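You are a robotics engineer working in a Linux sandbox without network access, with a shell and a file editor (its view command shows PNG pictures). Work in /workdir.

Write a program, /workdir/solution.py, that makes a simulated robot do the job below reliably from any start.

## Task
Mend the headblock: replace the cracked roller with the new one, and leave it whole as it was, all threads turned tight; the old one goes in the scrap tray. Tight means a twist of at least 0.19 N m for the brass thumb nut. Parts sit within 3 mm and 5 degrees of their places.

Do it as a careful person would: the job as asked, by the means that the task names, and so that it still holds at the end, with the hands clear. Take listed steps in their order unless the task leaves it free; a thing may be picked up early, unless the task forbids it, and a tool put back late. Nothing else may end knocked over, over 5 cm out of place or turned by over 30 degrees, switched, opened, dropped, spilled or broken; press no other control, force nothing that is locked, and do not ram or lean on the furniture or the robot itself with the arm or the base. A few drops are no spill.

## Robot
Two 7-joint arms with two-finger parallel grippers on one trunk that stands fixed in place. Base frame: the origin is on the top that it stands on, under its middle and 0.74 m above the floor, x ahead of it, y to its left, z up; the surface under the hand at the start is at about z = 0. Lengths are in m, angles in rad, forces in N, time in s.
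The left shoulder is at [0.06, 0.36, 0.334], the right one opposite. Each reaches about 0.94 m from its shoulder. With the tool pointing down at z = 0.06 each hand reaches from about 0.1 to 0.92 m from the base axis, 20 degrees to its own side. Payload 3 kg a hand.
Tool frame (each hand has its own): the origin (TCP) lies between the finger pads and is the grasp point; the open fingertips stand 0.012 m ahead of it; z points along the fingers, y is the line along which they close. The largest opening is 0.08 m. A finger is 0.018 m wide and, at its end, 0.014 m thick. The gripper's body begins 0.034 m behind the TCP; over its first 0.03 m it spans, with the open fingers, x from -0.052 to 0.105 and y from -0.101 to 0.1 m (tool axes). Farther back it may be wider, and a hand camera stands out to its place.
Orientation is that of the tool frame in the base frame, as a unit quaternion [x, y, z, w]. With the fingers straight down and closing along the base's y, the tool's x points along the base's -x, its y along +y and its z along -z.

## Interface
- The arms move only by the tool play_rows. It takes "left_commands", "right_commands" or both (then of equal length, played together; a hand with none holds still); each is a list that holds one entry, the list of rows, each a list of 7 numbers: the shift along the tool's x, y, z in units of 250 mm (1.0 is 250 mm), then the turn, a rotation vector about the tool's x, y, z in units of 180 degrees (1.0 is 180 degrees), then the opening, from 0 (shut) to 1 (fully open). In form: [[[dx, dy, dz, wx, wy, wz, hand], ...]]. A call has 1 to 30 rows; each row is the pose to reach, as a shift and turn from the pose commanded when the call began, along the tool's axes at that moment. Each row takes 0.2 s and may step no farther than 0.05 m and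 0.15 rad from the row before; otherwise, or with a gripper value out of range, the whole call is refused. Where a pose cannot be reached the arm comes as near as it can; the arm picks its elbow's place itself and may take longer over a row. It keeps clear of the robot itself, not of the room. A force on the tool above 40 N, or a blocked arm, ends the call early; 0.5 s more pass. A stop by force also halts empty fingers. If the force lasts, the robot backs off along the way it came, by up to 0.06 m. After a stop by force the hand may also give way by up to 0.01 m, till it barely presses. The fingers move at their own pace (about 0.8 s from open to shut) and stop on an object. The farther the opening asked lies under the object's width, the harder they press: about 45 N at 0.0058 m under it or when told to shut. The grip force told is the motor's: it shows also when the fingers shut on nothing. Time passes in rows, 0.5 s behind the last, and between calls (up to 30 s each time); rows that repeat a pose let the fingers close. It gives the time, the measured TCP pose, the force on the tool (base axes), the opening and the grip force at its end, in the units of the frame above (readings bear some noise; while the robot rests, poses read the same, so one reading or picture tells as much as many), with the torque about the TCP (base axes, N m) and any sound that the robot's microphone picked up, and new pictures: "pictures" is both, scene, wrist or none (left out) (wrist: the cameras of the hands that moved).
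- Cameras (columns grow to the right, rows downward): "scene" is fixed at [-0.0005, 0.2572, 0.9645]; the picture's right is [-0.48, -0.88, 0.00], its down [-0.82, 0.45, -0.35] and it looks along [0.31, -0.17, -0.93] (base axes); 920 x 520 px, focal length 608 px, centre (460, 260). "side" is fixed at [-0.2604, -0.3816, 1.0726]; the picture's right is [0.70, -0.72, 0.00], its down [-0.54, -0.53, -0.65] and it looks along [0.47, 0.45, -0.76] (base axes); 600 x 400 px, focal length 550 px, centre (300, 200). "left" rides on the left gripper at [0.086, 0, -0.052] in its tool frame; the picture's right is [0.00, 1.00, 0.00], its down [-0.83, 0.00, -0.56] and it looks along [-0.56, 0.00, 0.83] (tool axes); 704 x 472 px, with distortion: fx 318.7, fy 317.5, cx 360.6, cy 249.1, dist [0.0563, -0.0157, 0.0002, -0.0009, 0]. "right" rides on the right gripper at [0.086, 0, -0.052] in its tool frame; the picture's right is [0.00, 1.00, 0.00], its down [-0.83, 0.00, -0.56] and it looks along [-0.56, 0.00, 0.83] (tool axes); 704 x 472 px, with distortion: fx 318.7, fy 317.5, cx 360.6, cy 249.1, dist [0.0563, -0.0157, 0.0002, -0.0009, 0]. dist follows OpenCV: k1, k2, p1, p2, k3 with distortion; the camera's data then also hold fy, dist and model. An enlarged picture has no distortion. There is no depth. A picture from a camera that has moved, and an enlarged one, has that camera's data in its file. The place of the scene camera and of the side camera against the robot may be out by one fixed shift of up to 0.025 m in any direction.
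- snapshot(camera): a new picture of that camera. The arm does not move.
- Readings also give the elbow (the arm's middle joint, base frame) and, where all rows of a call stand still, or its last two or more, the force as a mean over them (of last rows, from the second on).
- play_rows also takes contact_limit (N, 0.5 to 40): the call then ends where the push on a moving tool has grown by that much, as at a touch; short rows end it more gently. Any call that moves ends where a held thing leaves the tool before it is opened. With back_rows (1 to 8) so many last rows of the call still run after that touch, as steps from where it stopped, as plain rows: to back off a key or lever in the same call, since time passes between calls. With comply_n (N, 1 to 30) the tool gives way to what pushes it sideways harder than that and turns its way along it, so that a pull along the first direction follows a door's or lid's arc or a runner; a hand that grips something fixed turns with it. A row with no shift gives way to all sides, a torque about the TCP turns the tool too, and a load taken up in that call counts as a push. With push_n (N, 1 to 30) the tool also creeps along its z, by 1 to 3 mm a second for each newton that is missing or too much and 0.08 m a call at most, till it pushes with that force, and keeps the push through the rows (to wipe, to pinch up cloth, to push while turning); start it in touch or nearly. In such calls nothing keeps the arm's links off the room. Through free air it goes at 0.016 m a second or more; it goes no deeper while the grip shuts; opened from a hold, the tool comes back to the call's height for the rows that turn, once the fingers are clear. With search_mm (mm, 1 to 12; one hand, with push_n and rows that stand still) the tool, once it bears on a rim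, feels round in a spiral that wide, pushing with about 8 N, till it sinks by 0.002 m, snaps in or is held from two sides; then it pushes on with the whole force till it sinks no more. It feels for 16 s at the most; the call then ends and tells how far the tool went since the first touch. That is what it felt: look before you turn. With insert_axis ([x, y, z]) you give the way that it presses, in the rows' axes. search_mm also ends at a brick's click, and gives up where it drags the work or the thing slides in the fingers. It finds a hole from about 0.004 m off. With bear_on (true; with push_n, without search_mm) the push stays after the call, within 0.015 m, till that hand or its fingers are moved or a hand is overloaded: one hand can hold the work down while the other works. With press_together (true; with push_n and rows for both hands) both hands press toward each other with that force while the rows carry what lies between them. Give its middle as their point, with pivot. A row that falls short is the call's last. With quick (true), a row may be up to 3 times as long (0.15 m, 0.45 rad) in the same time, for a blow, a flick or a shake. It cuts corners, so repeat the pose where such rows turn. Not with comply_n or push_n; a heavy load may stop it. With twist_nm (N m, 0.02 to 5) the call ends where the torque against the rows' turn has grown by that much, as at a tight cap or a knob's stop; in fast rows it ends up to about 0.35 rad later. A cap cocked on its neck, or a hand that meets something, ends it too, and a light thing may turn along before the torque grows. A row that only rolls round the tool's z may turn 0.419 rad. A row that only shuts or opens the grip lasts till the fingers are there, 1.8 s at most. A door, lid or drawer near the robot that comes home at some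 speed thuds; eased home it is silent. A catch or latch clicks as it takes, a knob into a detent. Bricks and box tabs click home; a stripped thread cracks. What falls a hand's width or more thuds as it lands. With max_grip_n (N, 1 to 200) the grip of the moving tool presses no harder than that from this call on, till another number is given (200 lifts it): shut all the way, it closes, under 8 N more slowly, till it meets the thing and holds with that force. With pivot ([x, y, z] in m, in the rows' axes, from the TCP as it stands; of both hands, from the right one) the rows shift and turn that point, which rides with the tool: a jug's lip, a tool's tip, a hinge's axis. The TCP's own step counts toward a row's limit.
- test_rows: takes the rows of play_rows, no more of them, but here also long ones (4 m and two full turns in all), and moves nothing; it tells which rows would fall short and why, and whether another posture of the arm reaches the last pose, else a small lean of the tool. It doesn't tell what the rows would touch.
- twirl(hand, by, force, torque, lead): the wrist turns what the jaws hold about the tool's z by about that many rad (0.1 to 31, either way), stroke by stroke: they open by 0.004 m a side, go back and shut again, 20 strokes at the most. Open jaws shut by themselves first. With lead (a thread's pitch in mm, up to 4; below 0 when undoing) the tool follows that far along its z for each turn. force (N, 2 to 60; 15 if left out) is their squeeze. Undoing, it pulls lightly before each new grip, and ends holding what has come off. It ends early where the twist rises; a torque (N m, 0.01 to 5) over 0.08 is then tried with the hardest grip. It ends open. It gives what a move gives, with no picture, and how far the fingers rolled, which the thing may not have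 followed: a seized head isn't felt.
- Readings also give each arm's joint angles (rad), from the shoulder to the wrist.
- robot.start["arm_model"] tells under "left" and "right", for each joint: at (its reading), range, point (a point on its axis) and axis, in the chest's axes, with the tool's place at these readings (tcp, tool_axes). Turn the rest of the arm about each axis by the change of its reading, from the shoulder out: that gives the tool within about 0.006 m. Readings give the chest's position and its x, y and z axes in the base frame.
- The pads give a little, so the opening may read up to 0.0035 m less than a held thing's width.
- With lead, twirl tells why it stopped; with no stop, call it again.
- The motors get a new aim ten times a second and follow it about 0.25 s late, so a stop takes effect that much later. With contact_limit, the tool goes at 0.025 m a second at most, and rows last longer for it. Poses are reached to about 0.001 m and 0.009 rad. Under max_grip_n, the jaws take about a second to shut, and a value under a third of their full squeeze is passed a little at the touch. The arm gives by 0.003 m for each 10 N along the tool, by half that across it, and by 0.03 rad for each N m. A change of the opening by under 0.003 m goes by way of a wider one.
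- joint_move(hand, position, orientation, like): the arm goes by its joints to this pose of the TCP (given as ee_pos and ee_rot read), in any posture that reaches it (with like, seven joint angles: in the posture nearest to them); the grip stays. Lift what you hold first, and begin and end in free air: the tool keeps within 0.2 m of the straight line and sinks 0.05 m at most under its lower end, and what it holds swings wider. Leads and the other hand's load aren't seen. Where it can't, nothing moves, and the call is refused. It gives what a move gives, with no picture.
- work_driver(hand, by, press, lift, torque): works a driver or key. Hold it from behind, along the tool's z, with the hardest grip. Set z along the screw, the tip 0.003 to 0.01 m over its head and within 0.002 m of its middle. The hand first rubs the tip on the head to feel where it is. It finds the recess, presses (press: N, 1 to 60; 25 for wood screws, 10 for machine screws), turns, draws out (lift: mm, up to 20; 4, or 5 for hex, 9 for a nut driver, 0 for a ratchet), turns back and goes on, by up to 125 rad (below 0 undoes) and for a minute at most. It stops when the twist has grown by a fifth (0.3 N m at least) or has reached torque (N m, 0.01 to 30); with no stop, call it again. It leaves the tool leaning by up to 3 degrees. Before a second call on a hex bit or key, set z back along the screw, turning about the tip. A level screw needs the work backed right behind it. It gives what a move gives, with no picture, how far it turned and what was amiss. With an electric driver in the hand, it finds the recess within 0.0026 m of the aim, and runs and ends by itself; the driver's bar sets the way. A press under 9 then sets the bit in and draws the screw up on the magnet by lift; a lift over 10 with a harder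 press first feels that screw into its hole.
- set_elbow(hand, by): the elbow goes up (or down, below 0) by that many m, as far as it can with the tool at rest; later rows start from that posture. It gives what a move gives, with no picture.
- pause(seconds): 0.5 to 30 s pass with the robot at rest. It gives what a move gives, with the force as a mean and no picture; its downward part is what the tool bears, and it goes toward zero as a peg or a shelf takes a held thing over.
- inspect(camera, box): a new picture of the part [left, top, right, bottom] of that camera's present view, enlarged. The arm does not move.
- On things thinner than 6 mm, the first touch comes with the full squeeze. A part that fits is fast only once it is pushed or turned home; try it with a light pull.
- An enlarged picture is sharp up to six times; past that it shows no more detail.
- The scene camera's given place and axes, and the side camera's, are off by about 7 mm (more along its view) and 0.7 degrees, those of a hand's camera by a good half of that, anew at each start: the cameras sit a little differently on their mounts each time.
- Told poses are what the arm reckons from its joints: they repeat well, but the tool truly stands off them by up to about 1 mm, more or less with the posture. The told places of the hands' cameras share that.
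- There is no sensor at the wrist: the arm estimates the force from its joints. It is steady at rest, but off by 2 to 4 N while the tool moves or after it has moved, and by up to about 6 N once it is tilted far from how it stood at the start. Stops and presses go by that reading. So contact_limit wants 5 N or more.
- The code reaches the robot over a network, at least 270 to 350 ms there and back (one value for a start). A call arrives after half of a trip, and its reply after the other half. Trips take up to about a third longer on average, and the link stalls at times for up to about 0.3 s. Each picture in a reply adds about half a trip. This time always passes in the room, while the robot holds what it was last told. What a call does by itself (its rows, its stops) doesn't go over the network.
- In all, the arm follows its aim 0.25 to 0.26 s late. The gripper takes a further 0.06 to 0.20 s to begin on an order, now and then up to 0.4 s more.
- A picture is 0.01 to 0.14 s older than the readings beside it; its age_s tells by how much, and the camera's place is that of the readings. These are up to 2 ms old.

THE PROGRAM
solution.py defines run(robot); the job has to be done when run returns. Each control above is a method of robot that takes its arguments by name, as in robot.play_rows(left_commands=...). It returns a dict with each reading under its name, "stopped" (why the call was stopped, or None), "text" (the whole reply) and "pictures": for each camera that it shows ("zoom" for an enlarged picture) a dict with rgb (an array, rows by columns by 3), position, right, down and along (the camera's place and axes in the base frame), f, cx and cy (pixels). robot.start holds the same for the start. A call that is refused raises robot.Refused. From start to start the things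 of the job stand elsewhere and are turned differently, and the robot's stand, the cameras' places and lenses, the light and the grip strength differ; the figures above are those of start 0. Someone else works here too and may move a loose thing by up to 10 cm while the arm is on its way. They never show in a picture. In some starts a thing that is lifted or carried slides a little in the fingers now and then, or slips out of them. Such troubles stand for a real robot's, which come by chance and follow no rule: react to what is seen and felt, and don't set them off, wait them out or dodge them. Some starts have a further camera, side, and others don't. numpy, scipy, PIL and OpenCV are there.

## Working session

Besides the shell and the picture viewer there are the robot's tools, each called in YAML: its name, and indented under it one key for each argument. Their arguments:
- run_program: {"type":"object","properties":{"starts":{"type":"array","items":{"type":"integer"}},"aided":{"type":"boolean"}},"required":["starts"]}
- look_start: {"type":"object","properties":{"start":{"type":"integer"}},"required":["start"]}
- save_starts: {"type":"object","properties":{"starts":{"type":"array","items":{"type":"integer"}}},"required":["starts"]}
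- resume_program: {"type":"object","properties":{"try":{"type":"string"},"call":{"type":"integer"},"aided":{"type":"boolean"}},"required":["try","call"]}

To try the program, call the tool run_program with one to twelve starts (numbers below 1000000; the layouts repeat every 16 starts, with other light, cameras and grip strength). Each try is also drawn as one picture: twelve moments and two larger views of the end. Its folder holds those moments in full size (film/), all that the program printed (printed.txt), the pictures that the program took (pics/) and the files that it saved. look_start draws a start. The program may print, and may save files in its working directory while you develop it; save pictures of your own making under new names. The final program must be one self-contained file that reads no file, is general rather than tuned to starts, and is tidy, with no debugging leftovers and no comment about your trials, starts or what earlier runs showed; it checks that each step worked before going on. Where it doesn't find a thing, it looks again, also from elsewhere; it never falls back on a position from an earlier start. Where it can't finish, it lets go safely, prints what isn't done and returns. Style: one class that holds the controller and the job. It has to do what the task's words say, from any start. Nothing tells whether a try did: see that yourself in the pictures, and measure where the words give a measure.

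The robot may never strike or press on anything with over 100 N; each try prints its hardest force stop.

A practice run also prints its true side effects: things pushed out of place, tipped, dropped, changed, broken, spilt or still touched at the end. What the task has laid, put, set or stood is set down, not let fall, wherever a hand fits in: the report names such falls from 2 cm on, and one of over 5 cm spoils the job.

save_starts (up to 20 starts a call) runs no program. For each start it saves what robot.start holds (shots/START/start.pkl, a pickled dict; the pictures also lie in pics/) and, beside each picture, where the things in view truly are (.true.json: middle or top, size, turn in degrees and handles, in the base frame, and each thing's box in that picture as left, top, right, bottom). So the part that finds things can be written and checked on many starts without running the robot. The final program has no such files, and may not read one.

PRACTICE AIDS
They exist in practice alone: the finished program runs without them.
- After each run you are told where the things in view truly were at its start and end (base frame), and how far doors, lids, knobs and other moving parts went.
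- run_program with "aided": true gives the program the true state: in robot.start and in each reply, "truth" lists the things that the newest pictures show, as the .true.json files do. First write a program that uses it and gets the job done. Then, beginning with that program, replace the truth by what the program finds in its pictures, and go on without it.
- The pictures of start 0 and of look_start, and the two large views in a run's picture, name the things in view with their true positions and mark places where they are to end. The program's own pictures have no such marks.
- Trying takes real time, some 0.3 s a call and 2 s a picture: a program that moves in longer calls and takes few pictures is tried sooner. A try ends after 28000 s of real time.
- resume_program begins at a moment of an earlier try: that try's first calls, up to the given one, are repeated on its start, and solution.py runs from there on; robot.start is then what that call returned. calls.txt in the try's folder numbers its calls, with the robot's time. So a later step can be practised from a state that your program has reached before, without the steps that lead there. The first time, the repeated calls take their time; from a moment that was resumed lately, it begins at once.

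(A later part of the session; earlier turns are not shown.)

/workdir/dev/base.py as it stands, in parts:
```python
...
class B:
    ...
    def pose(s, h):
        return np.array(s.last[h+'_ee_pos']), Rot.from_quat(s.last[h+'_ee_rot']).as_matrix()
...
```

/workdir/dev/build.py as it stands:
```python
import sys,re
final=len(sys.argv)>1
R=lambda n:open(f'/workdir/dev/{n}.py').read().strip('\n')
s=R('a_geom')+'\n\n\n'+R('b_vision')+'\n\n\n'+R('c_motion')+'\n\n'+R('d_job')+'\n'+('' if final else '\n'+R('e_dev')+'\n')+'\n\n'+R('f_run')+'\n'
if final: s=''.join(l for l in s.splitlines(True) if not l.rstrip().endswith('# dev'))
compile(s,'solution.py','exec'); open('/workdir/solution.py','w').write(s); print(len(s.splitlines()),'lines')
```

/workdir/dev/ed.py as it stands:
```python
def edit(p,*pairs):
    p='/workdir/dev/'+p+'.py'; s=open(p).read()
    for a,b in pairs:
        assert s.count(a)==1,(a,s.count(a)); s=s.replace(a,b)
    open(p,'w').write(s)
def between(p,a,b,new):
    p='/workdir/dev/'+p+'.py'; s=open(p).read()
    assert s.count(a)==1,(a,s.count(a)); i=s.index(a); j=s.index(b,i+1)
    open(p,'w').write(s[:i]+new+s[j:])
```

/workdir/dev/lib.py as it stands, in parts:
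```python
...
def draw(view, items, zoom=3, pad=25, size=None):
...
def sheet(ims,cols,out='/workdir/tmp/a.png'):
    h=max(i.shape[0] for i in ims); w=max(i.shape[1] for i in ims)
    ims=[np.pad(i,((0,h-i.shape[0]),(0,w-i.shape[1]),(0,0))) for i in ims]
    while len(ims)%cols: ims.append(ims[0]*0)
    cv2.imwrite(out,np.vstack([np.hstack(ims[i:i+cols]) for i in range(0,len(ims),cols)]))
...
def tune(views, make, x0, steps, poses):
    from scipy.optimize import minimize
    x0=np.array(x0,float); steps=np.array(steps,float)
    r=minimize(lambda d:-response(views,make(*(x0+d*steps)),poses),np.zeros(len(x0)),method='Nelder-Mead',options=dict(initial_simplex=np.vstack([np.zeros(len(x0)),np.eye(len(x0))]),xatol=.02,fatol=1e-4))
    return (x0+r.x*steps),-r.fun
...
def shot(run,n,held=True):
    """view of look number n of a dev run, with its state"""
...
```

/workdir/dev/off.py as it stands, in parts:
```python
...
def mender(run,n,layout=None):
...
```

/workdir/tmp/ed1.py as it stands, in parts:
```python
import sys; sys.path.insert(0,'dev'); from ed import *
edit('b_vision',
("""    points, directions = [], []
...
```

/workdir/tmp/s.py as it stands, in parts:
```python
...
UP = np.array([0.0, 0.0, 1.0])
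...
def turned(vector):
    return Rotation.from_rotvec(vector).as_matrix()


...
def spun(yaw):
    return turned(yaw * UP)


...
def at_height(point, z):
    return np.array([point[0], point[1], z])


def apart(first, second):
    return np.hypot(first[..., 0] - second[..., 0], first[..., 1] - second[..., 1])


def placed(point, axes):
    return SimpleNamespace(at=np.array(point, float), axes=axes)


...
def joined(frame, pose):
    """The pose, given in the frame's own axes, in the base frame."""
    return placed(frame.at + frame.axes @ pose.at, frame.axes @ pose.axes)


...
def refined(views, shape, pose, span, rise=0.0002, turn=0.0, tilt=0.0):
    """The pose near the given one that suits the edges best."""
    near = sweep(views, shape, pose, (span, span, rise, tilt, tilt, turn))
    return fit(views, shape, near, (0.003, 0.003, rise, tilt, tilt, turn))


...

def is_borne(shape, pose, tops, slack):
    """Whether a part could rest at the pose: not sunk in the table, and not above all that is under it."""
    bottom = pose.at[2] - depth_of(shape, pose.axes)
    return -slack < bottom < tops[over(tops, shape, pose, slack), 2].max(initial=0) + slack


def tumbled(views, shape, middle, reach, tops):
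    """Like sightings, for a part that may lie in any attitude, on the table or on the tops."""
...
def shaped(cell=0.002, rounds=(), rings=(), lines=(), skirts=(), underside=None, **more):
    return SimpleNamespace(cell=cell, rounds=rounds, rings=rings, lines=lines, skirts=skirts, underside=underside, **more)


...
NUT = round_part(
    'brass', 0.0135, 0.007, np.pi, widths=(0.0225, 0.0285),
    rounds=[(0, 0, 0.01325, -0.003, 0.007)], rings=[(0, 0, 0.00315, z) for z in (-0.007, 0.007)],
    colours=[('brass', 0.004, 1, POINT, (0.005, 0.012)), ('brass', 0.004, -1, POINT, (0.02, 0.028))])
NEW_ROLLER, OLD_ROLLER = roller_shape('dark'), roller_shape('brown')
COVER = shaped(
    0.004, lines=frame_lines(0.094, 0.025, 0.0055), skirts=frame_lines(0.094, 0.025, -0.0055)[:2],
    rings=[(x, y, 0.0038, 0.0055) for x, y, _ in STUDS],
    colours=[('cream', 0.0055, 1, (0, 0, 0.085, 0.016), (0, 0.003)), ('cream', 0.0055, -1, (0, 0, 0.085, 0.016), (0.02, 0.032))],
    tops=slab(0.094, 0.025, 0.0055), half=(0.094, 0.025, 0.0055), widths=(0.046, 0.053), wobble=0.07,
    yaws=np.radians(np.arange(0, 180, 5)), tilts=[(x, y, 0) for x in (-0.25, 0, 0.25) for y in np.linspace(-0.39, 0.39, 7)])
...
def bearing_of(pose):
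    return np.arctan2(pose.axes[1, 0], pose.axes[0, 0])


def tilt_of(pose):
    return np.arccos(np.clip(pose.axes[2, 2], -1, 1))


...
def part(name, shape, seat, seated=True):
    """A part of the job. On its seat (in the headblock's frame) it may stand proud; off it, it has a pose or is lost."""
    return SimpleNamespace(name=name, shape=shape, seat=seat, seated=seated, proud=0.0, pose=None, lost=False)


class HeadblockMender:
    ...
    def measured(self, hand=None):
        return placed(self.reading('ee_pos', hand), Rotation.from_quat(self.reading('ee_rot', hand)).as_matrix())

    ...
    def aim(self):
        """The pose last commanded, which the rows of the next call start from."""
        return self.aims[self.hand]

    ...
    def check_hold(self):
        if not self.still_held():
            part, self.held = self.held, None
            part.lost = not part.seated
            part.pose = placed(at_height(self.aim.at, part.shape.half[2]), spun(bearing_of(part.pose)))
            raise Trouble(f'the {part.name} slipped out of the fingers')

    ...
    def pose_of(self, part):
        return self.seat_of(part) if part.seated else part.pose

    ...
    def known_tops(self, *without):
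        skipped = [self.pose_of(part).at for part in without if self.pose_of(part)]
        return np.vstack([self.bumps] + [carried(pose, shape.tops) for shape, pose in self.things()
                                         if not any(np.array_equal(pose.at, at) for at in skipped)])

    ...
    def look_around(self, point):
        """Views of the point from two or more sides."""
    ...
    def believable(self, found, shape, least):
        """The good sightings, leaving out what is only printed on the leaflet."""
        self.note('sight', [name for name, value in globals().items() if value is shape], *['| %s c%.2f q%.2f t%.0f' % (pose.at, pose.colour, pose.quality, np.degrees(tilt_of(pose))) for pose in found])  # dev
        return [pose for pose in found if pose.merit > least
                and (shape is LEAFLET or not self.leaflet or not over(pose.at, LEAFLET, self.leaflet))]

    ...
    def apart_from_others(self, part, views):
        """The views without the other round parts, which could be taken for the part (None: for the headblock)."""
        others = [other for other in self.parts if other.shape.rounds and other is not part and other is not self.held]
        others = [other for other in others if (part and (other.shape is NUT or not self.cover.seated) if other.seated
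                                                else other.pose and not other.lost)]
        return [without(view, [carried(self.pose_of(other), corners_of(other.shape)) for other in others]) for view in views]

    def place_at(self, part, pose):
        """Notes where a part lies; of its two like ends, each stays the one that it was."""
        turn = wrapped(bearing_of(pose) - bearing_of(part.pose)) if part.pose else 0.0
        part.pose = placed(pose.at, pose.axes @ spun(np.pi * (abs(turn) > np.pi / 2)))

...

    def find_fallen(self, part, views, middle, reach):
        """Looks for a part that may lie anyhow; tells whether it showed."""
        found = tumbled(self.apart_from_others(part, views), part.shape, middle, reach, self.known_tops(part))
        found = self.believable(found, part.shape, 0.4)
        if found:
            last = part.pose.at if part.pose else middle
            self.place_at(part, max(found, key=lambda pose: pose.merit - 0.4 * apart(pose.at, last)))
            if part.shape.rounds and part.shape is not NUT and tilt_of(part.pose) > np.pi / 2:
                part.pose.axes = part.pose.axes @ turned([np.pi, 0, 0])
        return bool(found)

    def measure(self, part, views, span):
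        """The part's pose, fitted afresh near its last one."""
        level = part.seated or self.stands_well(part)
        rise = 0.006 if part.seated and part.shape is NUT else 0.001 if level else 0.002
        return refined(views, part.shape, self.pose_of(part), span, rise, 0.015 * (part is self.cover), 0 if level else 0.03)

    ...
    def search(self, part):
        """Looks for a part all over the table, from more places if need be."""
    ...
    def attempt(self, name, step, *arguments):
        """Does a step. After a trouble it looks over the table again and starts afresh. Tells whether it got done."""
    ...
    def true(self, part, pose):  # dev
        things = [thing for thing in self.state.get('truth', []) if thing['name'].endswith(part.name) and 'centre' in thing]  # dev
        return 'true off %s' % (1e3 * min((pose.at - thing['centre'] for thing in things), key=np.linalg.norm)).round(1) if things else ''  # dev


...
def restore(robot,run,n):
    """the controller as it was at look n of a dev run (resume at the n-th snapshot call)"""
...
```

```bash
cd /workdir && cat > tmp/t.py <<'EOF'
exec(open('dev/off.py').read())
run='039_start124'
V=[shot(run,n) for n in (32,33,34)]
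up=refined(V,NUT,placed([0.4003,-0.1296,0.004],np.eye(3)),0.003,0.004)
print('upright',up.at,up.quality)
flip=placed(up.at+0.004*UP,turned([np.pi,0,0]))
def make(r,r2): 
    return shaped(rounds=[(0,0,0.01325,-0.003,0.007),(0,0,r,-0.007,-0.003)],rings=[(0,0,r2,-0.007)])
print(tune(V,make,[0.007,0.003],[0.001,0.0005],flip))
ims=[draw(v,[(make(0.007,0.00315),flip)],size=330,pad=8) for v in V]
raw=[draw(v,[(shaped(rounds=[(0,0,0.01325,0.0069,0.007)]),flip)],size=330,pad=12) for v in V]
H=[shot(run,n) for n in (30,31)]
hs=[draw(v,[(make(0.007,0.00315),joined(v.tool,placed(v.st.grip.at+(0,0,0.0),v.st.grip.axes@turned([np.pi,0,0]))))],size=330,pad=20) for v in H]
sheet(raw+ims+hs,3)
EOF
python3 tmp/t.py
```

```text
upright [ 0.401  -0.1281  0.0028] 0.8658875223140271
(array([0.0068, 0.0031]), np.float64(0.6933062672615051))
```

View /workdir/tmp/a.png

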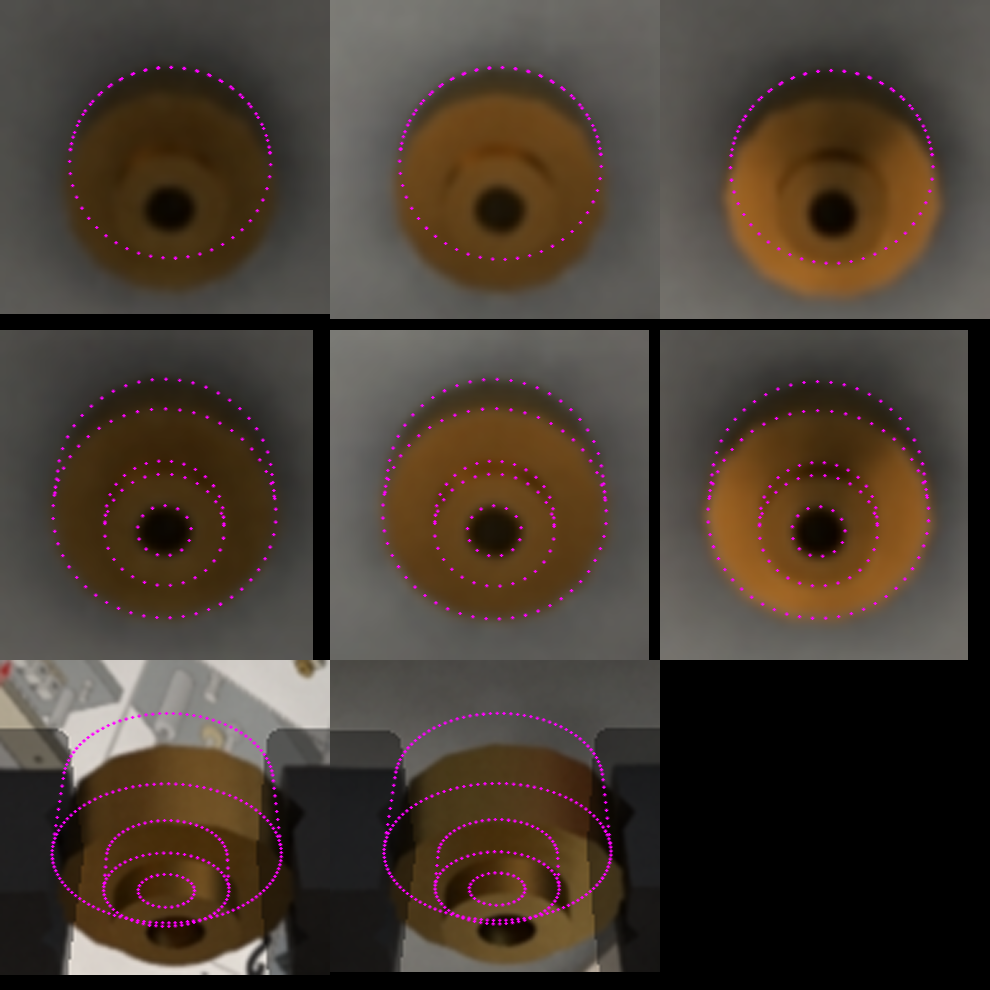

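```bash
cd /workdir && cat > tmp/t.py <<'EOF'
exec(open('dev/off.py').read())
HeadblockMender.bumps=np.zeros((0,3))
def both(V,at):
    res=[]
    for flip in (0,np.pi):
        best=max((refined(V,NUT,placed(at_height(at,z),turned([flip,0,0])),0.003,0.003,0,0.03) for z in (0.003,0.007,0.011)),key=lambda p:p.quality)
        res.append('z %.1f q %.2f t %.0f'%(best.at[2]*1e3,best.quality,np.degrees(tilt_of(best))))
    return res
run='039_start124'
V=[shot(run,n) for n in (32,33,34)]
print('inverted',both(V,np.array([0.401,-0.128,0])))
for v in V: print('inverted 1',both([v],np.array([0.401,-0.128,0])))
V=[shot(run,n) for n in (27,28)]
print('upright',both(V,np.array([0.1418,-0.0299,0])))
for v in V: print('upright 1',both([v],np.array([0.1418,-0.0299,0])))
m=mender(run,34); V=[shot(run,n) for n in (32,33,34)]
t=time.time(); print(m.find_fallen(m.nuts[1],V,m.nuts[1].pose.at,0.15),m.nuts[1].pose.at,np.degrees(tilt_of(m.nuts[1].pose)),time.time()-t)
import re
for run in ['035_start20%d'%i for i in range(8)]:
    L=open(f'runs/{run}/log.txt').read().split('\n'); n=0
    for l in L:
        w=l.split()
        if len(w)>2 and w[1]=='look': n=int(w[2])
        if 'fetch nut' in l:
            at=np.array(re.search(r'\[(.*?)\]',l).group(1).split(),float)
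            if at[2]<0.02: print(run,n,both([shot(run,n-1)],at))
EOF
python3 tmp/t.py
```

```text
inverted ['z 2.8 q 0.87 t 0', 'z 6.8 q 0.98 t 180']
inverted 1 ['z 4.3 q 0.87 t 1', 'z 7.6 q 0.99 t 179']
inverted 1 ['z 4.7 q 0.88 t 0', 'z 6.8 q 0.99 t 179']
inverted 1 ['z 4.1 q 0.85 t 1', 'z 7.1 q 0.96 t 179']
upright ['z 6.8 q 0.93 t 1', 'z 10.8 q 0.80 t 179']
upright 1 ['z 7.2 q 0.95 t 1', 'z 9.3 q 0.85 t 178']
upright 1 ['z 7.6 q 0.91 t 1', 'z 11.4 q 0.79 t 179']
sight ['NUT'] | [ 0.401  -0.1281  0.0068] c1.00 q0.98 t180 | [ 0.4959 -0.0261  0.0525] c0.46 q0.50 t112 | [ 0.4775 -0.029   0.0627] c0.61 q0.37 t107 | [ 0.4695 -0.0346  0.0733] c0.37 q0.30 t88 | [0.5322 0.0103 0.021 ] c0.29 q0.32 t67
True [ 0.401  -0.1281  0.0068] 179.64992670861363 5.80137038230896
035_start200 61 ['z 6.6 q 0.89 t 1', 'z 10.2 q 0.79 t 178']
035_start200 68 ['z 6.3 q 0.88 t 1', 'z 9.2 q 0.77 t 178']
035_start202 51 ['z 7.9 q 0.86 t 1', 'z 11.2 q 0.77 t 178']
035_start202 58 ['z 7.9 q 0.86 t 1', 'z 9.8 q 0.74 t 178']
035_start203 43 ['z 7.1 q 0.89 t 2', 'z 11.6 q 0.78 t 179']
035_start203 50 ['z 8.6 q 0.82 t 1', 'z 10.9 q 0.69 t 178']
035_start204 45 ['z 6.2 q 0.87 t 2', 'z 11.0 q 0.77 t 178']
035_start204 52 ['z 6.2 q 0.94 t 1', 'z 9.6 q 0.83 t 178']
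035_start205 49 ['z 6.6 q 0.96 t 1', 'z 10.2 q 0.84 t 178']
035_start205 56 ['z 7.4 q 0.97 t 1', 'z 10.1 q 0.85 t 178']
035_start206 41 ['z 7.0 q 0.91 t 1', 'z 8.7 q 0.80 t 178']
035_start206 48 ['z 7.3 q 0.93 t 1', 'z 8.9 q 0.83 t 178']
035_start207 41 ['z 7.6 q 0.86 t 1', 'z 9.5 q 0.74 t 178']
035_start207 48 ['z 6.6 q 0.93 t 1', 'z 9.6 q 0.82 t 179']
```

```bash
cd /workdir && python3 - <<'EOF'
import sys; sys.path.insert(0,'dev')
from ed import *
between('d_job','    def find_fallen(','    def measure(','''    def find_fallen(self, part, views, middle, reach):
        """Looks for a part that may lie anyhow; tells whether it showed."""
        views, last = self.apart_from_others(part, views), part.pose.at if part.pose else middle
        found = self.believable(tumbled(views, part.shape, middle, reach, self.known_tops(part)), part.shape, 0.4)
        if found:
            best = max(found, key=lambda pose: pose.merit - 0.4 * apart(pose.at, last))
            self.place_at(part, right_side_up(views, part.shape, best))
        return bool(found)

''')
edit('b_vision',('''def is_borne(''','''def right_side_up(views, shape, pose):
    """The pose or the one turned over, whichever suits the edges better. A roller is alike either way."""
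    other = placed(pose.at + 0.004 * (shape is NUT) * pose.axes[:, 2], pose.axes @ turned([np.pi, 0, 0]))
    both = sorted((pose, other), key=tilt_of)
    if shape in (NEW_ROLLER, OLD_ROLLER):
        return both[0]
    span, turn, handicap = (0.006, 0.03, 0.85) if shape is COVER else (0.002, 0.0, 1.0)
    upright, upturned = (refined(views, shape, pose, span, 0.002, turn, 0.03) for pose in both)
    return upturned if upturned.quality > handicap * upright.quality else upright


def is_borne('''))
edit('b_vision',('if shape in (NEW_ROLLER, OLD_ROLLER):','if shape is NEW_ROLLER or shape is OLD_ROLLER:'))
EOF
cat > dev/x2.py <<'EOF'
def run(robot):
    m=restore(robot,'039_start124',34)
    nut=m.nuts[1]; nut.lost=True
    print(m.attempt('recover',lambda:None))
    m.look_around(nut.pose.at)
    print(m.shot, nut.pose.at, m.true(nut,nut.pose))
EOF
dev/xp; dev/callof 039_start124 | tr '\n' ' '; tail -3 runs/039_start124/calls.txt | cut -c1-150; cat dev/callof
```

```text
 look20@6 look21@9 look22@12 look23@15 look24@18 look25@21 look26@24 look27@27 look28@30 look29@33 look30@35 look31@58 look32@60 look33@65 look34@72 74	: look@74 97	: look@97 99	: look@99 103	: look@103 106	: look@106 116	: look@116 119	: look@119 122	: look@122 125	: look@125 128	: look@128 131	: look@131 134	: look@134 136	: look@136 142	: look@142 154	: look@154 157	: look@157 164	: look@164 167	: look@167 170	: look@170 168 395.2 s test_rows
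169 400.1 s play_rows
170 400.5 s snapshot
#!/bin/bash
# callof run : looks with their call numbers and the step they belong to
paste <(grep snapshot /workdir/runs/$1/calls.txt | cut -d' ' -f1) <(awk '/ STEP /{s=$0; sub(/^[0-9.]+ STEP /,"",s)} $2=="look"{print $3, $1, s}' /workdir/runs/$1/log.txt) | awk '{k=$0; sub(/^[0-9]+\t[0-9]+ [0-9.]+ /,"",k); if(k!=p) printf "\n%s:",k; p=k; printf " look%s@%s",$2,$1}'; echo
```

resume_program:
  try: "039_start124"
  call: 170
  aided: true

```text
start 124: the program ran to its end; ended at 487 s after 46 calls; force stops 0; side effects: none; picture: runs/040_start124/film.png
truly, at the start (base frame, m): headblock middle [0.25, 0.123, 0.035], turned -80.0 degrees; new roller middle [0.367, 0.246, 0.01], turned -110.0 degrees; head cover middle [0.25, 0.123, 0.053], turned -80.0 degrees; brass thumb nut middle [0.237, 0.2, 0.065], turned -80.0 degrees; brass thumb nut middle [0.263, 0.046, 0.065], turned -80.0 degrees; cracked roller middle [0.244, 0.085, 0.034], turned -80.0 degrees; scrap tray top [0.282, -0.089, 0.004], turned -108.0 degrees; headblock leaflet middle [0.542, 0.154, 0.133], turned -88.0 degrees; green tile block middle [0.56, 0.46, 0.048], turned 89.0 degrees; green tour shirt middle [0.343, 0.591, 0.032], its own corners (two of the hem, then the upper outer ends) [[0.264, 0.587, 0.001], [0.336, 0.595, 0.001], [0.392, 0.493, 0.001], [0.288, 0.668, 0.001]], the middle of its top edge [0.427, 0.569, 0.005], 20% lying open; step four key middle [0.569, 0.789, 0.123], slid to -0.0 (shut 0.0, open 0.003); step five key middle [0.611, 0.789, 0.123], slid to -0.0 (shut 0.0, open 0.003); green spares tray middle [0.272, 0.324, 0.006], turned -90.0 degrees; scrap tray middle [0.282, -0.089, 0.014], turned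 -108.0 degrees; step six key middle [0.653, 0.789, 0.123], slid to -0.0 (shut 0.0, open 0.003); step seven key middle [0.695, 0.789, 0.123], slid to -0.0 (shut 0.0, open 0.003)
truly, at the end (base frame, m): headblock middle [0.249, 0.124, 0.035], turned -80.0 degrees; new roller middle [0.367, 0.246, 0.01], turned -110.0 degrees; head cover middle [0.249, 0.124, 0.053], turned -80.0 degrees; brass thumb nut middle [0.141, 0.129, 0.007], turned -112.0 degrees; brass thumb nut middle [0.16, -0.051, 0.007], turned -68.0 degrees; cracked roller middle [0.244, 0.086, 0.034], turned -80.0 degrees; scrap tray top [0.282, -0.089, 0.004], turned -108.0 degrees; scrap tray middle [0.282, -0.089, 0.014], turned -108.0 degrees; red tour shirt middle [0.337, -0.369, 0.032], its own corners (two of the hem, then the upper outer ends) [[0.416, -0.365, 0.001], [0.344, -0.373, 0.001], [0.288, -0.271, 0.001], [0.392, -0.446, 0.001]], the middle of its top edge [0.253, -0.347, 0.005], 20% lying open; headblock leaflet middle [0.542, 0.154, 0.133], turned -88.0 degrees; green spares tray middle [0.272, 0.324, 0.006], turned -90.0 degrees
truly, parts that move: step four key slides from 0 (shut) to 3 (open) mm: -0 at the start, -0 to -0 on the way, -0 at the end; step five key slides from 0 (shut) to 3 (open) mm: -0 at the start, -0 to -0 on the way, -0 at the end; step six key slides from 0 (shut) to 3 (open) mm: -0 at the start, -0 to -0 on the way, -0 at the end; step seven key slides from 0 (shut) to 3 (open) mm: -0 at the start, -0 to -0 on the way, -0 at the end
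True
45 [ 0.1602 -0.0496  0.0072] true off [0.2 1.4 0.2]
```

```bash
cd /workdir && cat runs/040_start124/log.txt | cut -c1-150 | grep -v -e sight -e ' plan ' | tail -30; cat > tmp/t.py <<'EOF'
exec(open('dev/off.py').read())
run='040_start124'
V=[shot(run,n) for n in (43,44,45)]
p=right_side_up(V,NUT,placed([0.160,-0.050,0.007],np.eye(3))); print(p.at,np.degrees(tilt_of(p)),p.quality)
EOF
python3 dev/build.py; python3 tmp/t.py; grep -n -e CASE -e TROUBLE -e STEP -e ' look ' runs/034_start124/log.txt | cut -c1-100 | head -50; grep snapshot runs/034_start124/calls.txt | tail -22 | cut -d' ' -f1,2 | tr '\n' ';'
```

```text
400.1 STEP recover
402.1 look 35 [ 0.4002 -0.1299  0.1605]
406.0 look 36 [ 0.4009 -0.1296  0.1601]
412.9 look 37 [ 0.4008 -0.1296  0.1601]
412.9 fallen nut [ 0.4009 -0.1283  0.0066] tilt 180 
426.0 look 38 [ 0.4009 -0.1283  0.134 ]
427.9 look 39 [ 0.4009 -0.1286  0.0542]
427.9 fetch nut q 0.97 [ 0.4008 -0.1282  0.0071] [-0.0551  0.1072  0.5662] 
431.8 lower gap 0.3 off [0.2 0.1] [-2.7  0.5  0.7]
433.4 shut 38 0.0252 34.6 [-2.1  0.8  0.6]
438.5 look 40 [ 0.3998 -0.1286  0.4501]
438.5 grip nut q 0.93 [0.0537 0.8874 0.0337 0.0056 0.0437 0.0006] w 0.0252 true off [-0.6  1.2  0.3]
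452.3 shut 38 0.0244 38.4 [-1.4 -1.2  1. ]
452.3 handover left 0.0244 [-1.4 -1.2  1. ]
459.8 HAND left
463.0 look 41 [0.3599 0.05   0.4   ]
463.0 grip nut q 0.76 [ 0.5027  0.5241  0.3773  0.0147 -0.2548  0.0017] w 0.0244 true off [ 0.5 -0.6 -0.3]
468.6 look 42 [ 0.1588 -0.0503  0.0536]
468.6 grip nut q 0.92 [ 1.4922 -0.6498 -0.6202 -0.0049  0.0028 -0.0005] w 0.0244 true off [-0.1  1.3 -0.1]
472.8 stop stopped in row 7 (left hand): the force on the tool changed by as much as was asked; the commanded pose now lies on the row's line, as far 
472.8 lower gap 0.2 off [0.2 0.4] [-0.1  1.1  2.2]
477.3 look 43 [ 0.1998 -0.0493  0.1595]
481.1 look 44 [ 0.1671 -0.0103  0.1602]
485.8 look 45 [ 0.1856 -0.0804  0.1595]
1797 lines
[ 0.1603 -0.0498  0.0071] 0.2726264098992108 0.9200735278939188
1:401.8 CASE near
2:401.8 STEP carry
4:405.6 look 37 [ 0.4809 -0.2095  0.134 ]
6:407.8 look 38 [ 0.4751 -0.2123  0.0534]
11:443.6 look 39 [0.2801 0.0505 0.3598]
12:448.0 look 40 [ 0.3002 -0.1503  0.4201]
13:451.3 look 41 [0.2996 0.1205 0.3994]
19:451.3 STEP recover
21:456.7 look 42 [0.2538 0.1253 0.1605]
23:460.5 look 43 [0.2545 0.1249 0.16  ]
25:466.3 look 44 [0.255  0.1244 0.1596]
28:466.3 look 45 [0.255  0.1244 0.1596]
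29:466.3 CASE off
30:466.3 STEP carry
32:477.3 look 46 [0.3348 0.1253 0.1336]
34:479.2 look 47 [0.333  0.1294 0.0543]
40:484.2 TROUBLE the fingers meet something beside the cover
41:485.9 STEP carry
42:491.9 look 48 [0.2799 0.0499 0.3594]
43:496.2 look 49 [ 0.299  -0.1503  0.4197]
44:499.6 look 50 [0.3004 0.1204 0.4   ]
51:505.0 look 51 [0.3339 0.1297 0.1345]
53:507.2 look 52 [0.3345 0.1222 0.0537]
59:512.0 TROUBLE the fingers meet something beside the cover
60:513.7 STEP carry
61:519.1 look 53 [0.2801 0.0497 0.3602]
62:523.7 look 54 [ 0.2997 -0.1496  0.4197]
63:526.9 look 55 [0.2995 0.1199 0.4   ]
70:532.2 look 56 [0.3355 0.1229 0.1344]
72:534.4 look 57 [0.3352 0.1228 0.0537]
78:539.2 TROUBLE the fingers meet something beside the cover
79:540.9 STEP carry
80:546.8 look 58 [0.2803 0.0499 0.3597]
81:551.1 look 59 [ 0.2994 -0.15    0.4191]
82:554.5 look 60 [0.3003 0.12   0.4003]
89:560.0 look 61 [0.336  0.1219 0.1348]
91:562.1 look 62 [0.3356 0.1236 0.054 ]
97:566.9 TROUBLE the fingers meet something beside the cover
98:568.6 STEP carry
99:574.0 look 63 [0.2798 0.0504 0.3604]
100:578.5 look 64 [ 0.2999 -0.1502  0.4197]
101:582.4 look 65 [0.3003 0.1199 0.4007]
108:588.7 look 66 [0.3346 0.1231 0.1339]
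110:590.8 look 67 [0.3345 0.1221 0.0535]
116:595.6 TROUBLE the fingers meet something beside the cover
117:597.2 STEP carry
118:602.9 look 68 [0.2796 0.0498 0.3599]
119:607.2 look 69 [ 0.3003 -0.1501  0.4197]
120:610.4 look 70 [0.3003 0.1206 0.3997]
127:615.9 look 71 [0.3352 0.1222 0.1342]
268 560.4;270 562.5;278 574.4;281 578.8;284 582.8;287 589.1;289 591.1;297 603.2;300 607.6;303 610.8;306 616.2;308 618.3;316 630.5;319 634.8;322 638.0;325 642.9;327 645.1;335 657.4;338 661.8;341 664.9;344 670.2;346 672.4;
```

```bash
cd /workdir && grep snapshot runs/034_start124/calls.txt | awk '$2>440 && $2<460'; cat > dev/x2.py <<'EOF'
def run(robot):
    m=restore(robot,'034_start124',41)
    c=m.cover; print(c.lost,c.pose.at)
    print(m.attempt('put the cover on',m.put_on,c))
    print(m.shot, m.pose_of(c).at, m.true(c,m.pose_of(c)))
EOF
dev/xp
```

```text
192 444.0 s snapshot
195 448.4 s snapshot
198 451.7 s snapshot
201 457.0 s snapshot
```

resume_program:
  try: "034_start124"
  call: 198
  aided: true

```text
start 124: the program ran to its end; ended at 615 s after 93 calls; force stops 0; side effects: none; picture: runs/041_start124/film.png
truly, at the start (base frame, m): headblock middle [0.25, 0.123, 0.035], turned -80.0 degrees; new roller middle [0.367, 0.246, 0.01], turned -110.0 degrees; head cover middle [0.25, 0.123, 0.053], turned -80.0 degrees; brass thumb nut middle [0.237, 0.2, 0.065], turned -80.0 degrees; brass thumb nut middle [0.263, 0.046, 0.065], turned -80.0 degrees; cracked roller middle [0.244, 0.085, 0.034], turned -80.0 degrees; scrap tray top [0.282, -0.089, 0.004], turned -108.0 degrees; headblock leaflet middle [0.542, 0.154, 0.133], turned -88.0 degrees; green tile block middle [0.56, 0.46, 0.048], turned 89.0 degrees; green tour shirt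 middle [0.343, 0.591, 0.032], its own corners (two of the hem, then the upper outer ends) [[0.264, 0.587, 0.001], [0.336, 0.595, 0.001], [0.392, 0.493, 0.001], [0.288, 0.668, 0.001]], the middle of its top edge [0.427, 0.569, 0.005], 20% lying open; step four key middle [0.569, 0.789, 0.123], slid to -0.0 (shut 0.0, open 0.003); step five key middle [0.611, 0.789, 0.123], slid to -0.0 (shut 0.0, open 0.003); green spares tray middle [0.272, 0.324, 0.006], turned -90.0 degrees; scrap tray middle [0.282, -0.089, 0.014], turned -108.0 degrees; step six key middle [0.653, 0.789, 0.123], slid to -0.0 (shut 0.0, open 0.003); step seven key middle [0.695, 0.789, 0.123], slid to -0.0 (shut 0.0, open 0.003)
truly, at the end (base frame, m): headblock middle [0.25, 0.123, 0.035], turned -80.0 degrees; new roller middle [0.244, 0.086, 0.034], turned -134.0 degrees; head cover middle [0.251, 0.123, 0.053], turned 100.0 degrees; brass thumb nut middle [0.141, 0.129, 0.007], turned -112.0 degrees; brass thumb nut middle [0.141, -0.031, 0.007], turned 113.0 degrees; green spares tray middle [0.272, 0.324, 0.006], turned -90.0 degrees; scrap tray middle [0.282, -0.089, 0.014], turned -108.0 degrees; headblock leaflet middle [0.542, 0.154, 0.133], turned -88.0 degrees; plectrum tin middle [0.14, 0.5, 0.008], turned -87.0 degrees; green tile block middle [0.56, 0.46, 0.048], turned 89.0 degrees
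truly, parts that move: step four key slides from 0 (shut) to 3 (open) mm: -0 at the start, -0 to -0 on the way, -0 at the end; step five key slides from 0 (shut) to 3 (open) mm: -0 at the start, -0 to -0 on the way, -0 at the end; step six key slides from 0 (shut) to 3 (open) mm: -0 at the start, -0 to -0 on the way, -0 at the end; step seven key slides from 0 (shut) to 3 (open) mm: -0 at the start, -0 to -0 on the way, -0 at the end
True [0.254 0.125 0.005]
True
64 [0.2486 0.1257 0.0525] true off [-2.4  2.7 -0.5]
```

```bash
cd /workdir && cat runs/041_start124/log.txt | cut -c1-170 | grep -v -e sight | tail -90
```

```text
451.3 STEP put the cover on
451.3 plan 0 margin 0.127 room 0.047 [0.2541 0.1248 0.16  ] yaw 90 lean 0.00
454.5 look 42 [0.2538 0.1247 0.1597]
454.5 plan 0 margin 0.127 room 0.081 [0.2541 0.1248 0.16  ] yaw 170 lean 0.00
458.3 look 43 [0.2542 0.1248 0.1604]
458.3 plan 0 margin 0.116 room 0.080 [0.2541 0.1248 0.16  ] yaw 10 lean 0.00
464.2 look 44 [0.2546 0.1246 0.1602]
464.2 fallen cover [0.3334 0.1293 0.0057] tilt 180 true off [-1.6  2.3 -0.3]
478.2 HAND left
481.1 plan 3 margin 0.026 room 0.169 [0.25   0.1263 0.25  ] yaw 10 lean 0.00
483.8 look 45 [0.2505 0.1262 0.2502]
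483.8 plan 15 margin 0.024 room 0.134 [0.2695 0.1265 0.215 ] yaw -5 lean 0.00
487.1 look 46 [0.2689 0.1261 0.2149]
487.1 plan 6 margin 0.021 room 0.167 [0.2486 0.1304 0.24  ] yaw -50 lean 0.00
491.2 look 47 [0.2481 0.1304 0.2404]
491.2 plan 6 margin 0.022 room 0.155 [0.2476 0.121  0.23  ] yaw -110 lean 0.00
495.5 look 48 [0.2474 0.1213 0.2298]
495.5 plan 2 margin 0.025 room 0.065 [0.3093 0.1361 0.125 ] yaw -170 lean 0.00
499.9 look 49 [0.3097 0.1364 0.1246]
499.9 plan 1 margin 0.026 room 0.123 [0.2913 0.1272 0.2   ] yaw -170 lean 0.00
503.1 look 50 [0.2911 0.1274 0.2002]
503.1 MOUNT [-0.5369 -0.1429 -0.0386] [-4.5205  2.7273 -2.1825] [0.6434 0.7202 0.6891 0.6924 0.6075 0.6509] [0.3577 0.4429 0.7121 0.727  0.6149 0.6436] [0.249  0.1246 0. 
503.1 plan 1 margin 0.036 room -0.005 [0.3334 0.1293 0.0138] yaw -83 lean 0.00
508.5 look 51 [0.334  0.1299 0.1335]
508.5 plan 3 margin 0.044 room 0.016 [0.3334 0.1293 0.0236] yaw -173 lean 0.00
516.7 stop stopped in row 14 (left hand): the force on the tool changed by as much as was asked; the commanded pose now lies on the row's line, as far along as the tool g
516.7 lower gap -7.8 off [-0.1  0.8] [-1.2 -0.9  0.5]
521.1 plan 1 margin 0.050 room 0.001 [0.3634 0.1293 0.0138] yaw -83 lean 0.00
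525.2 look 52 [0.3632 0.1296 0.1334]
527.0 look 53 [0.3636 0.1294 0.054 ]
527.0 fetch cover q 0.94 [0.3658 0.1282 0.0058] [ 2.3386 -1.1734  0.0995] true off [-0.2  1.2 -0.2]
531.0 lower gap -0.0 off [ 0.  -0.5] [-0.1  0.7  0.5]
532.6 shut 38 0.0498 38.3 [-1.1 -1.2  0.3]
537.8 look 54 [0.3648 0.1288 0.4498]
537.8 grip cover q 0.82 [-0.5562 -0.1675  3.9533  0.017  -0.1507 -0.0189] w 0.0498 true off [-0.3 -0.3 -4.2]
552.3 shut 38 0.0498 37.0 [ 1.2 -0.7  2.7]
552.3 handover right 0.0498 [ 1.2 -0.7  2.7]
559.7 HAND right
563.0 look 55 [ 0.3592 -0.0501  0.3999]
563.0 grip cover q 0.49 [ 0.0396 -0.1008  1.3637  0.0027 -0.9574  0.1702] w 0.0498 true off [0.2 0.7 2.1]
563.0 plan 0 margin 0.115 room 0.034 [ 0.5099 -0.2298  0.0166] yaw 0 lean 0.02
568.6 look 56 [ 0.5099 -0.2296  0.0521]
568.6 grip cover q 0.60 [-0.2603  0.2364  3.478  -0.0026 -0.2096 -0.4264] w 0.0498 true off [ 0.2  0.5 -1.6]
573.6 stop stopped in row 7 (right hand): the force on the tool changed by as much as was asked; the commanded pose now lies on the row's line, as far along as the tool g
573.6 lower gap -0.9 off [0.5 0.5] [-1.3 -0.6  1.7]
576.1 plan 0 margin 0.087 room 0.021 [ 0.4806 -0.2294  0.0129] yaw 0 lean 0.00
577.8 look 57 [ 0.4804 -0.2297  0.132 ]
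579.8 look 58 [ 0.4802 -0.228   0.054 ]
579.8 fetch cover q 0.96 [ 0.4798 -0.2286  0.005 ] [ 0.0607 -0.1826 -0.2714] true off [-0.2  1.4 -1. ]
583.8 lower gap -0.4 off [-0.  -0.2] [-2.1  0.2  2.6]
585.4 shut 38 0.0496 38.4 [-2.4  0.6  2.3]
587.4 plan 0 margin 0.152 room 0.067 [0.3474 0.1422 0.12  ] yaw 100 lean 0.00
592.9 look 59 [0.3473 0.1417 0.1211]
592.9 grip cover q 0.64 [-0.4839  0.5274  0.3804 -0.0015 -0.6308 -0.1   ] w 0.0496 true off [-1.3  1.  -0.6]
592.9 block q 0.57 s 179 [0.2487 0.1257 0.0002] [-0.2724  1.1142  0.201 ] turn 0.30 true off [ -0.3   1.7 -34.8]
592.9 plan 0 margin 0.098 room 0.009 [0.2493 0.1255 0.0612] yaw 100 lean 0.01
596.5 look 60 [0.2498 0.1249 0.1113]
596.5 grip cover q 0.78 [-0.8087 -0.0787  0.3166 -0.0099  0.6878  0.3341] w 0.0496 true off [-0.8  2.  -0.7]
596.5 block q 0.57 s 179 [0.2486 0.1257 0.0002] [-0.0476  0.0015  0.155 ] turn 0.01 true off [ -0.4   1.7 -34.8]
600.5 stop stopped in row 6 (right hand): the force on the tool changed by as much as was asked; the commanded pose now lies on the row's line, as far along as the tool g
600.5 lower gap 14.5 off [-0.1  0.2] [-2.1  0.9  1. ]
600.5 look 61 [0.2492 0.1248 0.076 ]
600.5 grip cover q 0.85 [ 0.2437 -0.1021 -1.0075  0.0068 -0.2704 -0.1948] w 0.0496 true off [-1.3  1.7 -0. ]
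608.5 stop stopped in row 2 (right hand): it sank and bears again, or is held from two sides; the commanded pose is now the measured one [0.2493 0.1241 0.0605] [0.2492 0.
608.5 look 62 [0.2493 0.1241 0.0605]
608.5 grip cover q 0.71 [ 0.1912  0.3323  0.2442  0.0096 -0.0234 -0.0429] w 0.0496 true off [-1.5  1.8 -0.7]
608.5 felt gap -0.2 [-0.0042 -0.5049 -1.0105]
611.9 look 63 [0.2489 0.1237 0.1003]
613.9 look 64 [0.2493 0.1235 0.1807]
613.9 seated cover q 0.90 [ 0.3841 -0.6312 -0.0632] tilt 0.3 true off [-2.   2.1 -0.6]
```

View /workdir/runs/041_start124/film.png

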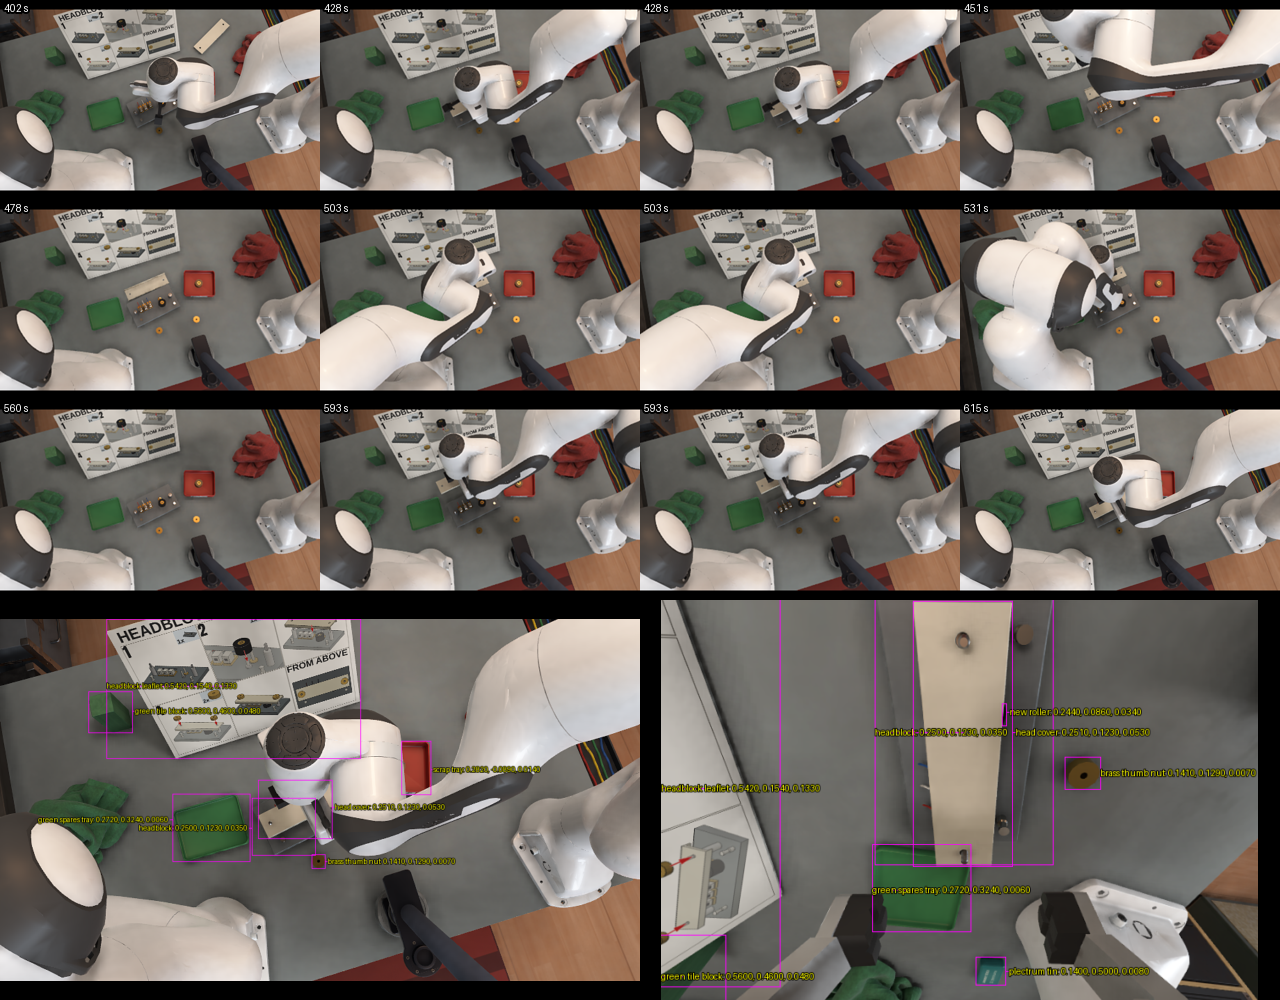

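```bash
cd /workdir && python3 - <<'EOF'
import sys; sys.path.insert(0,'dev')
from ed import *
edit('c_motion',('''            part.pose = placed(at_height(self.aim.at, part.shape.half[2]), spun(bearing_of(part.pose)))
''','''            last = joined(self.measured(), self.grip)
            part.pose = placed(at_height(last.at, part.shape.half[2]), spun(bearing_of(last)))
'''))
EOF
python3 dev/build.py; python3 dev/undef.py
```

```text
1798 lines
undefined set()
no attr {'__dict__'}
unused methods {'mend', '__init__'}
unused {'run'}
```

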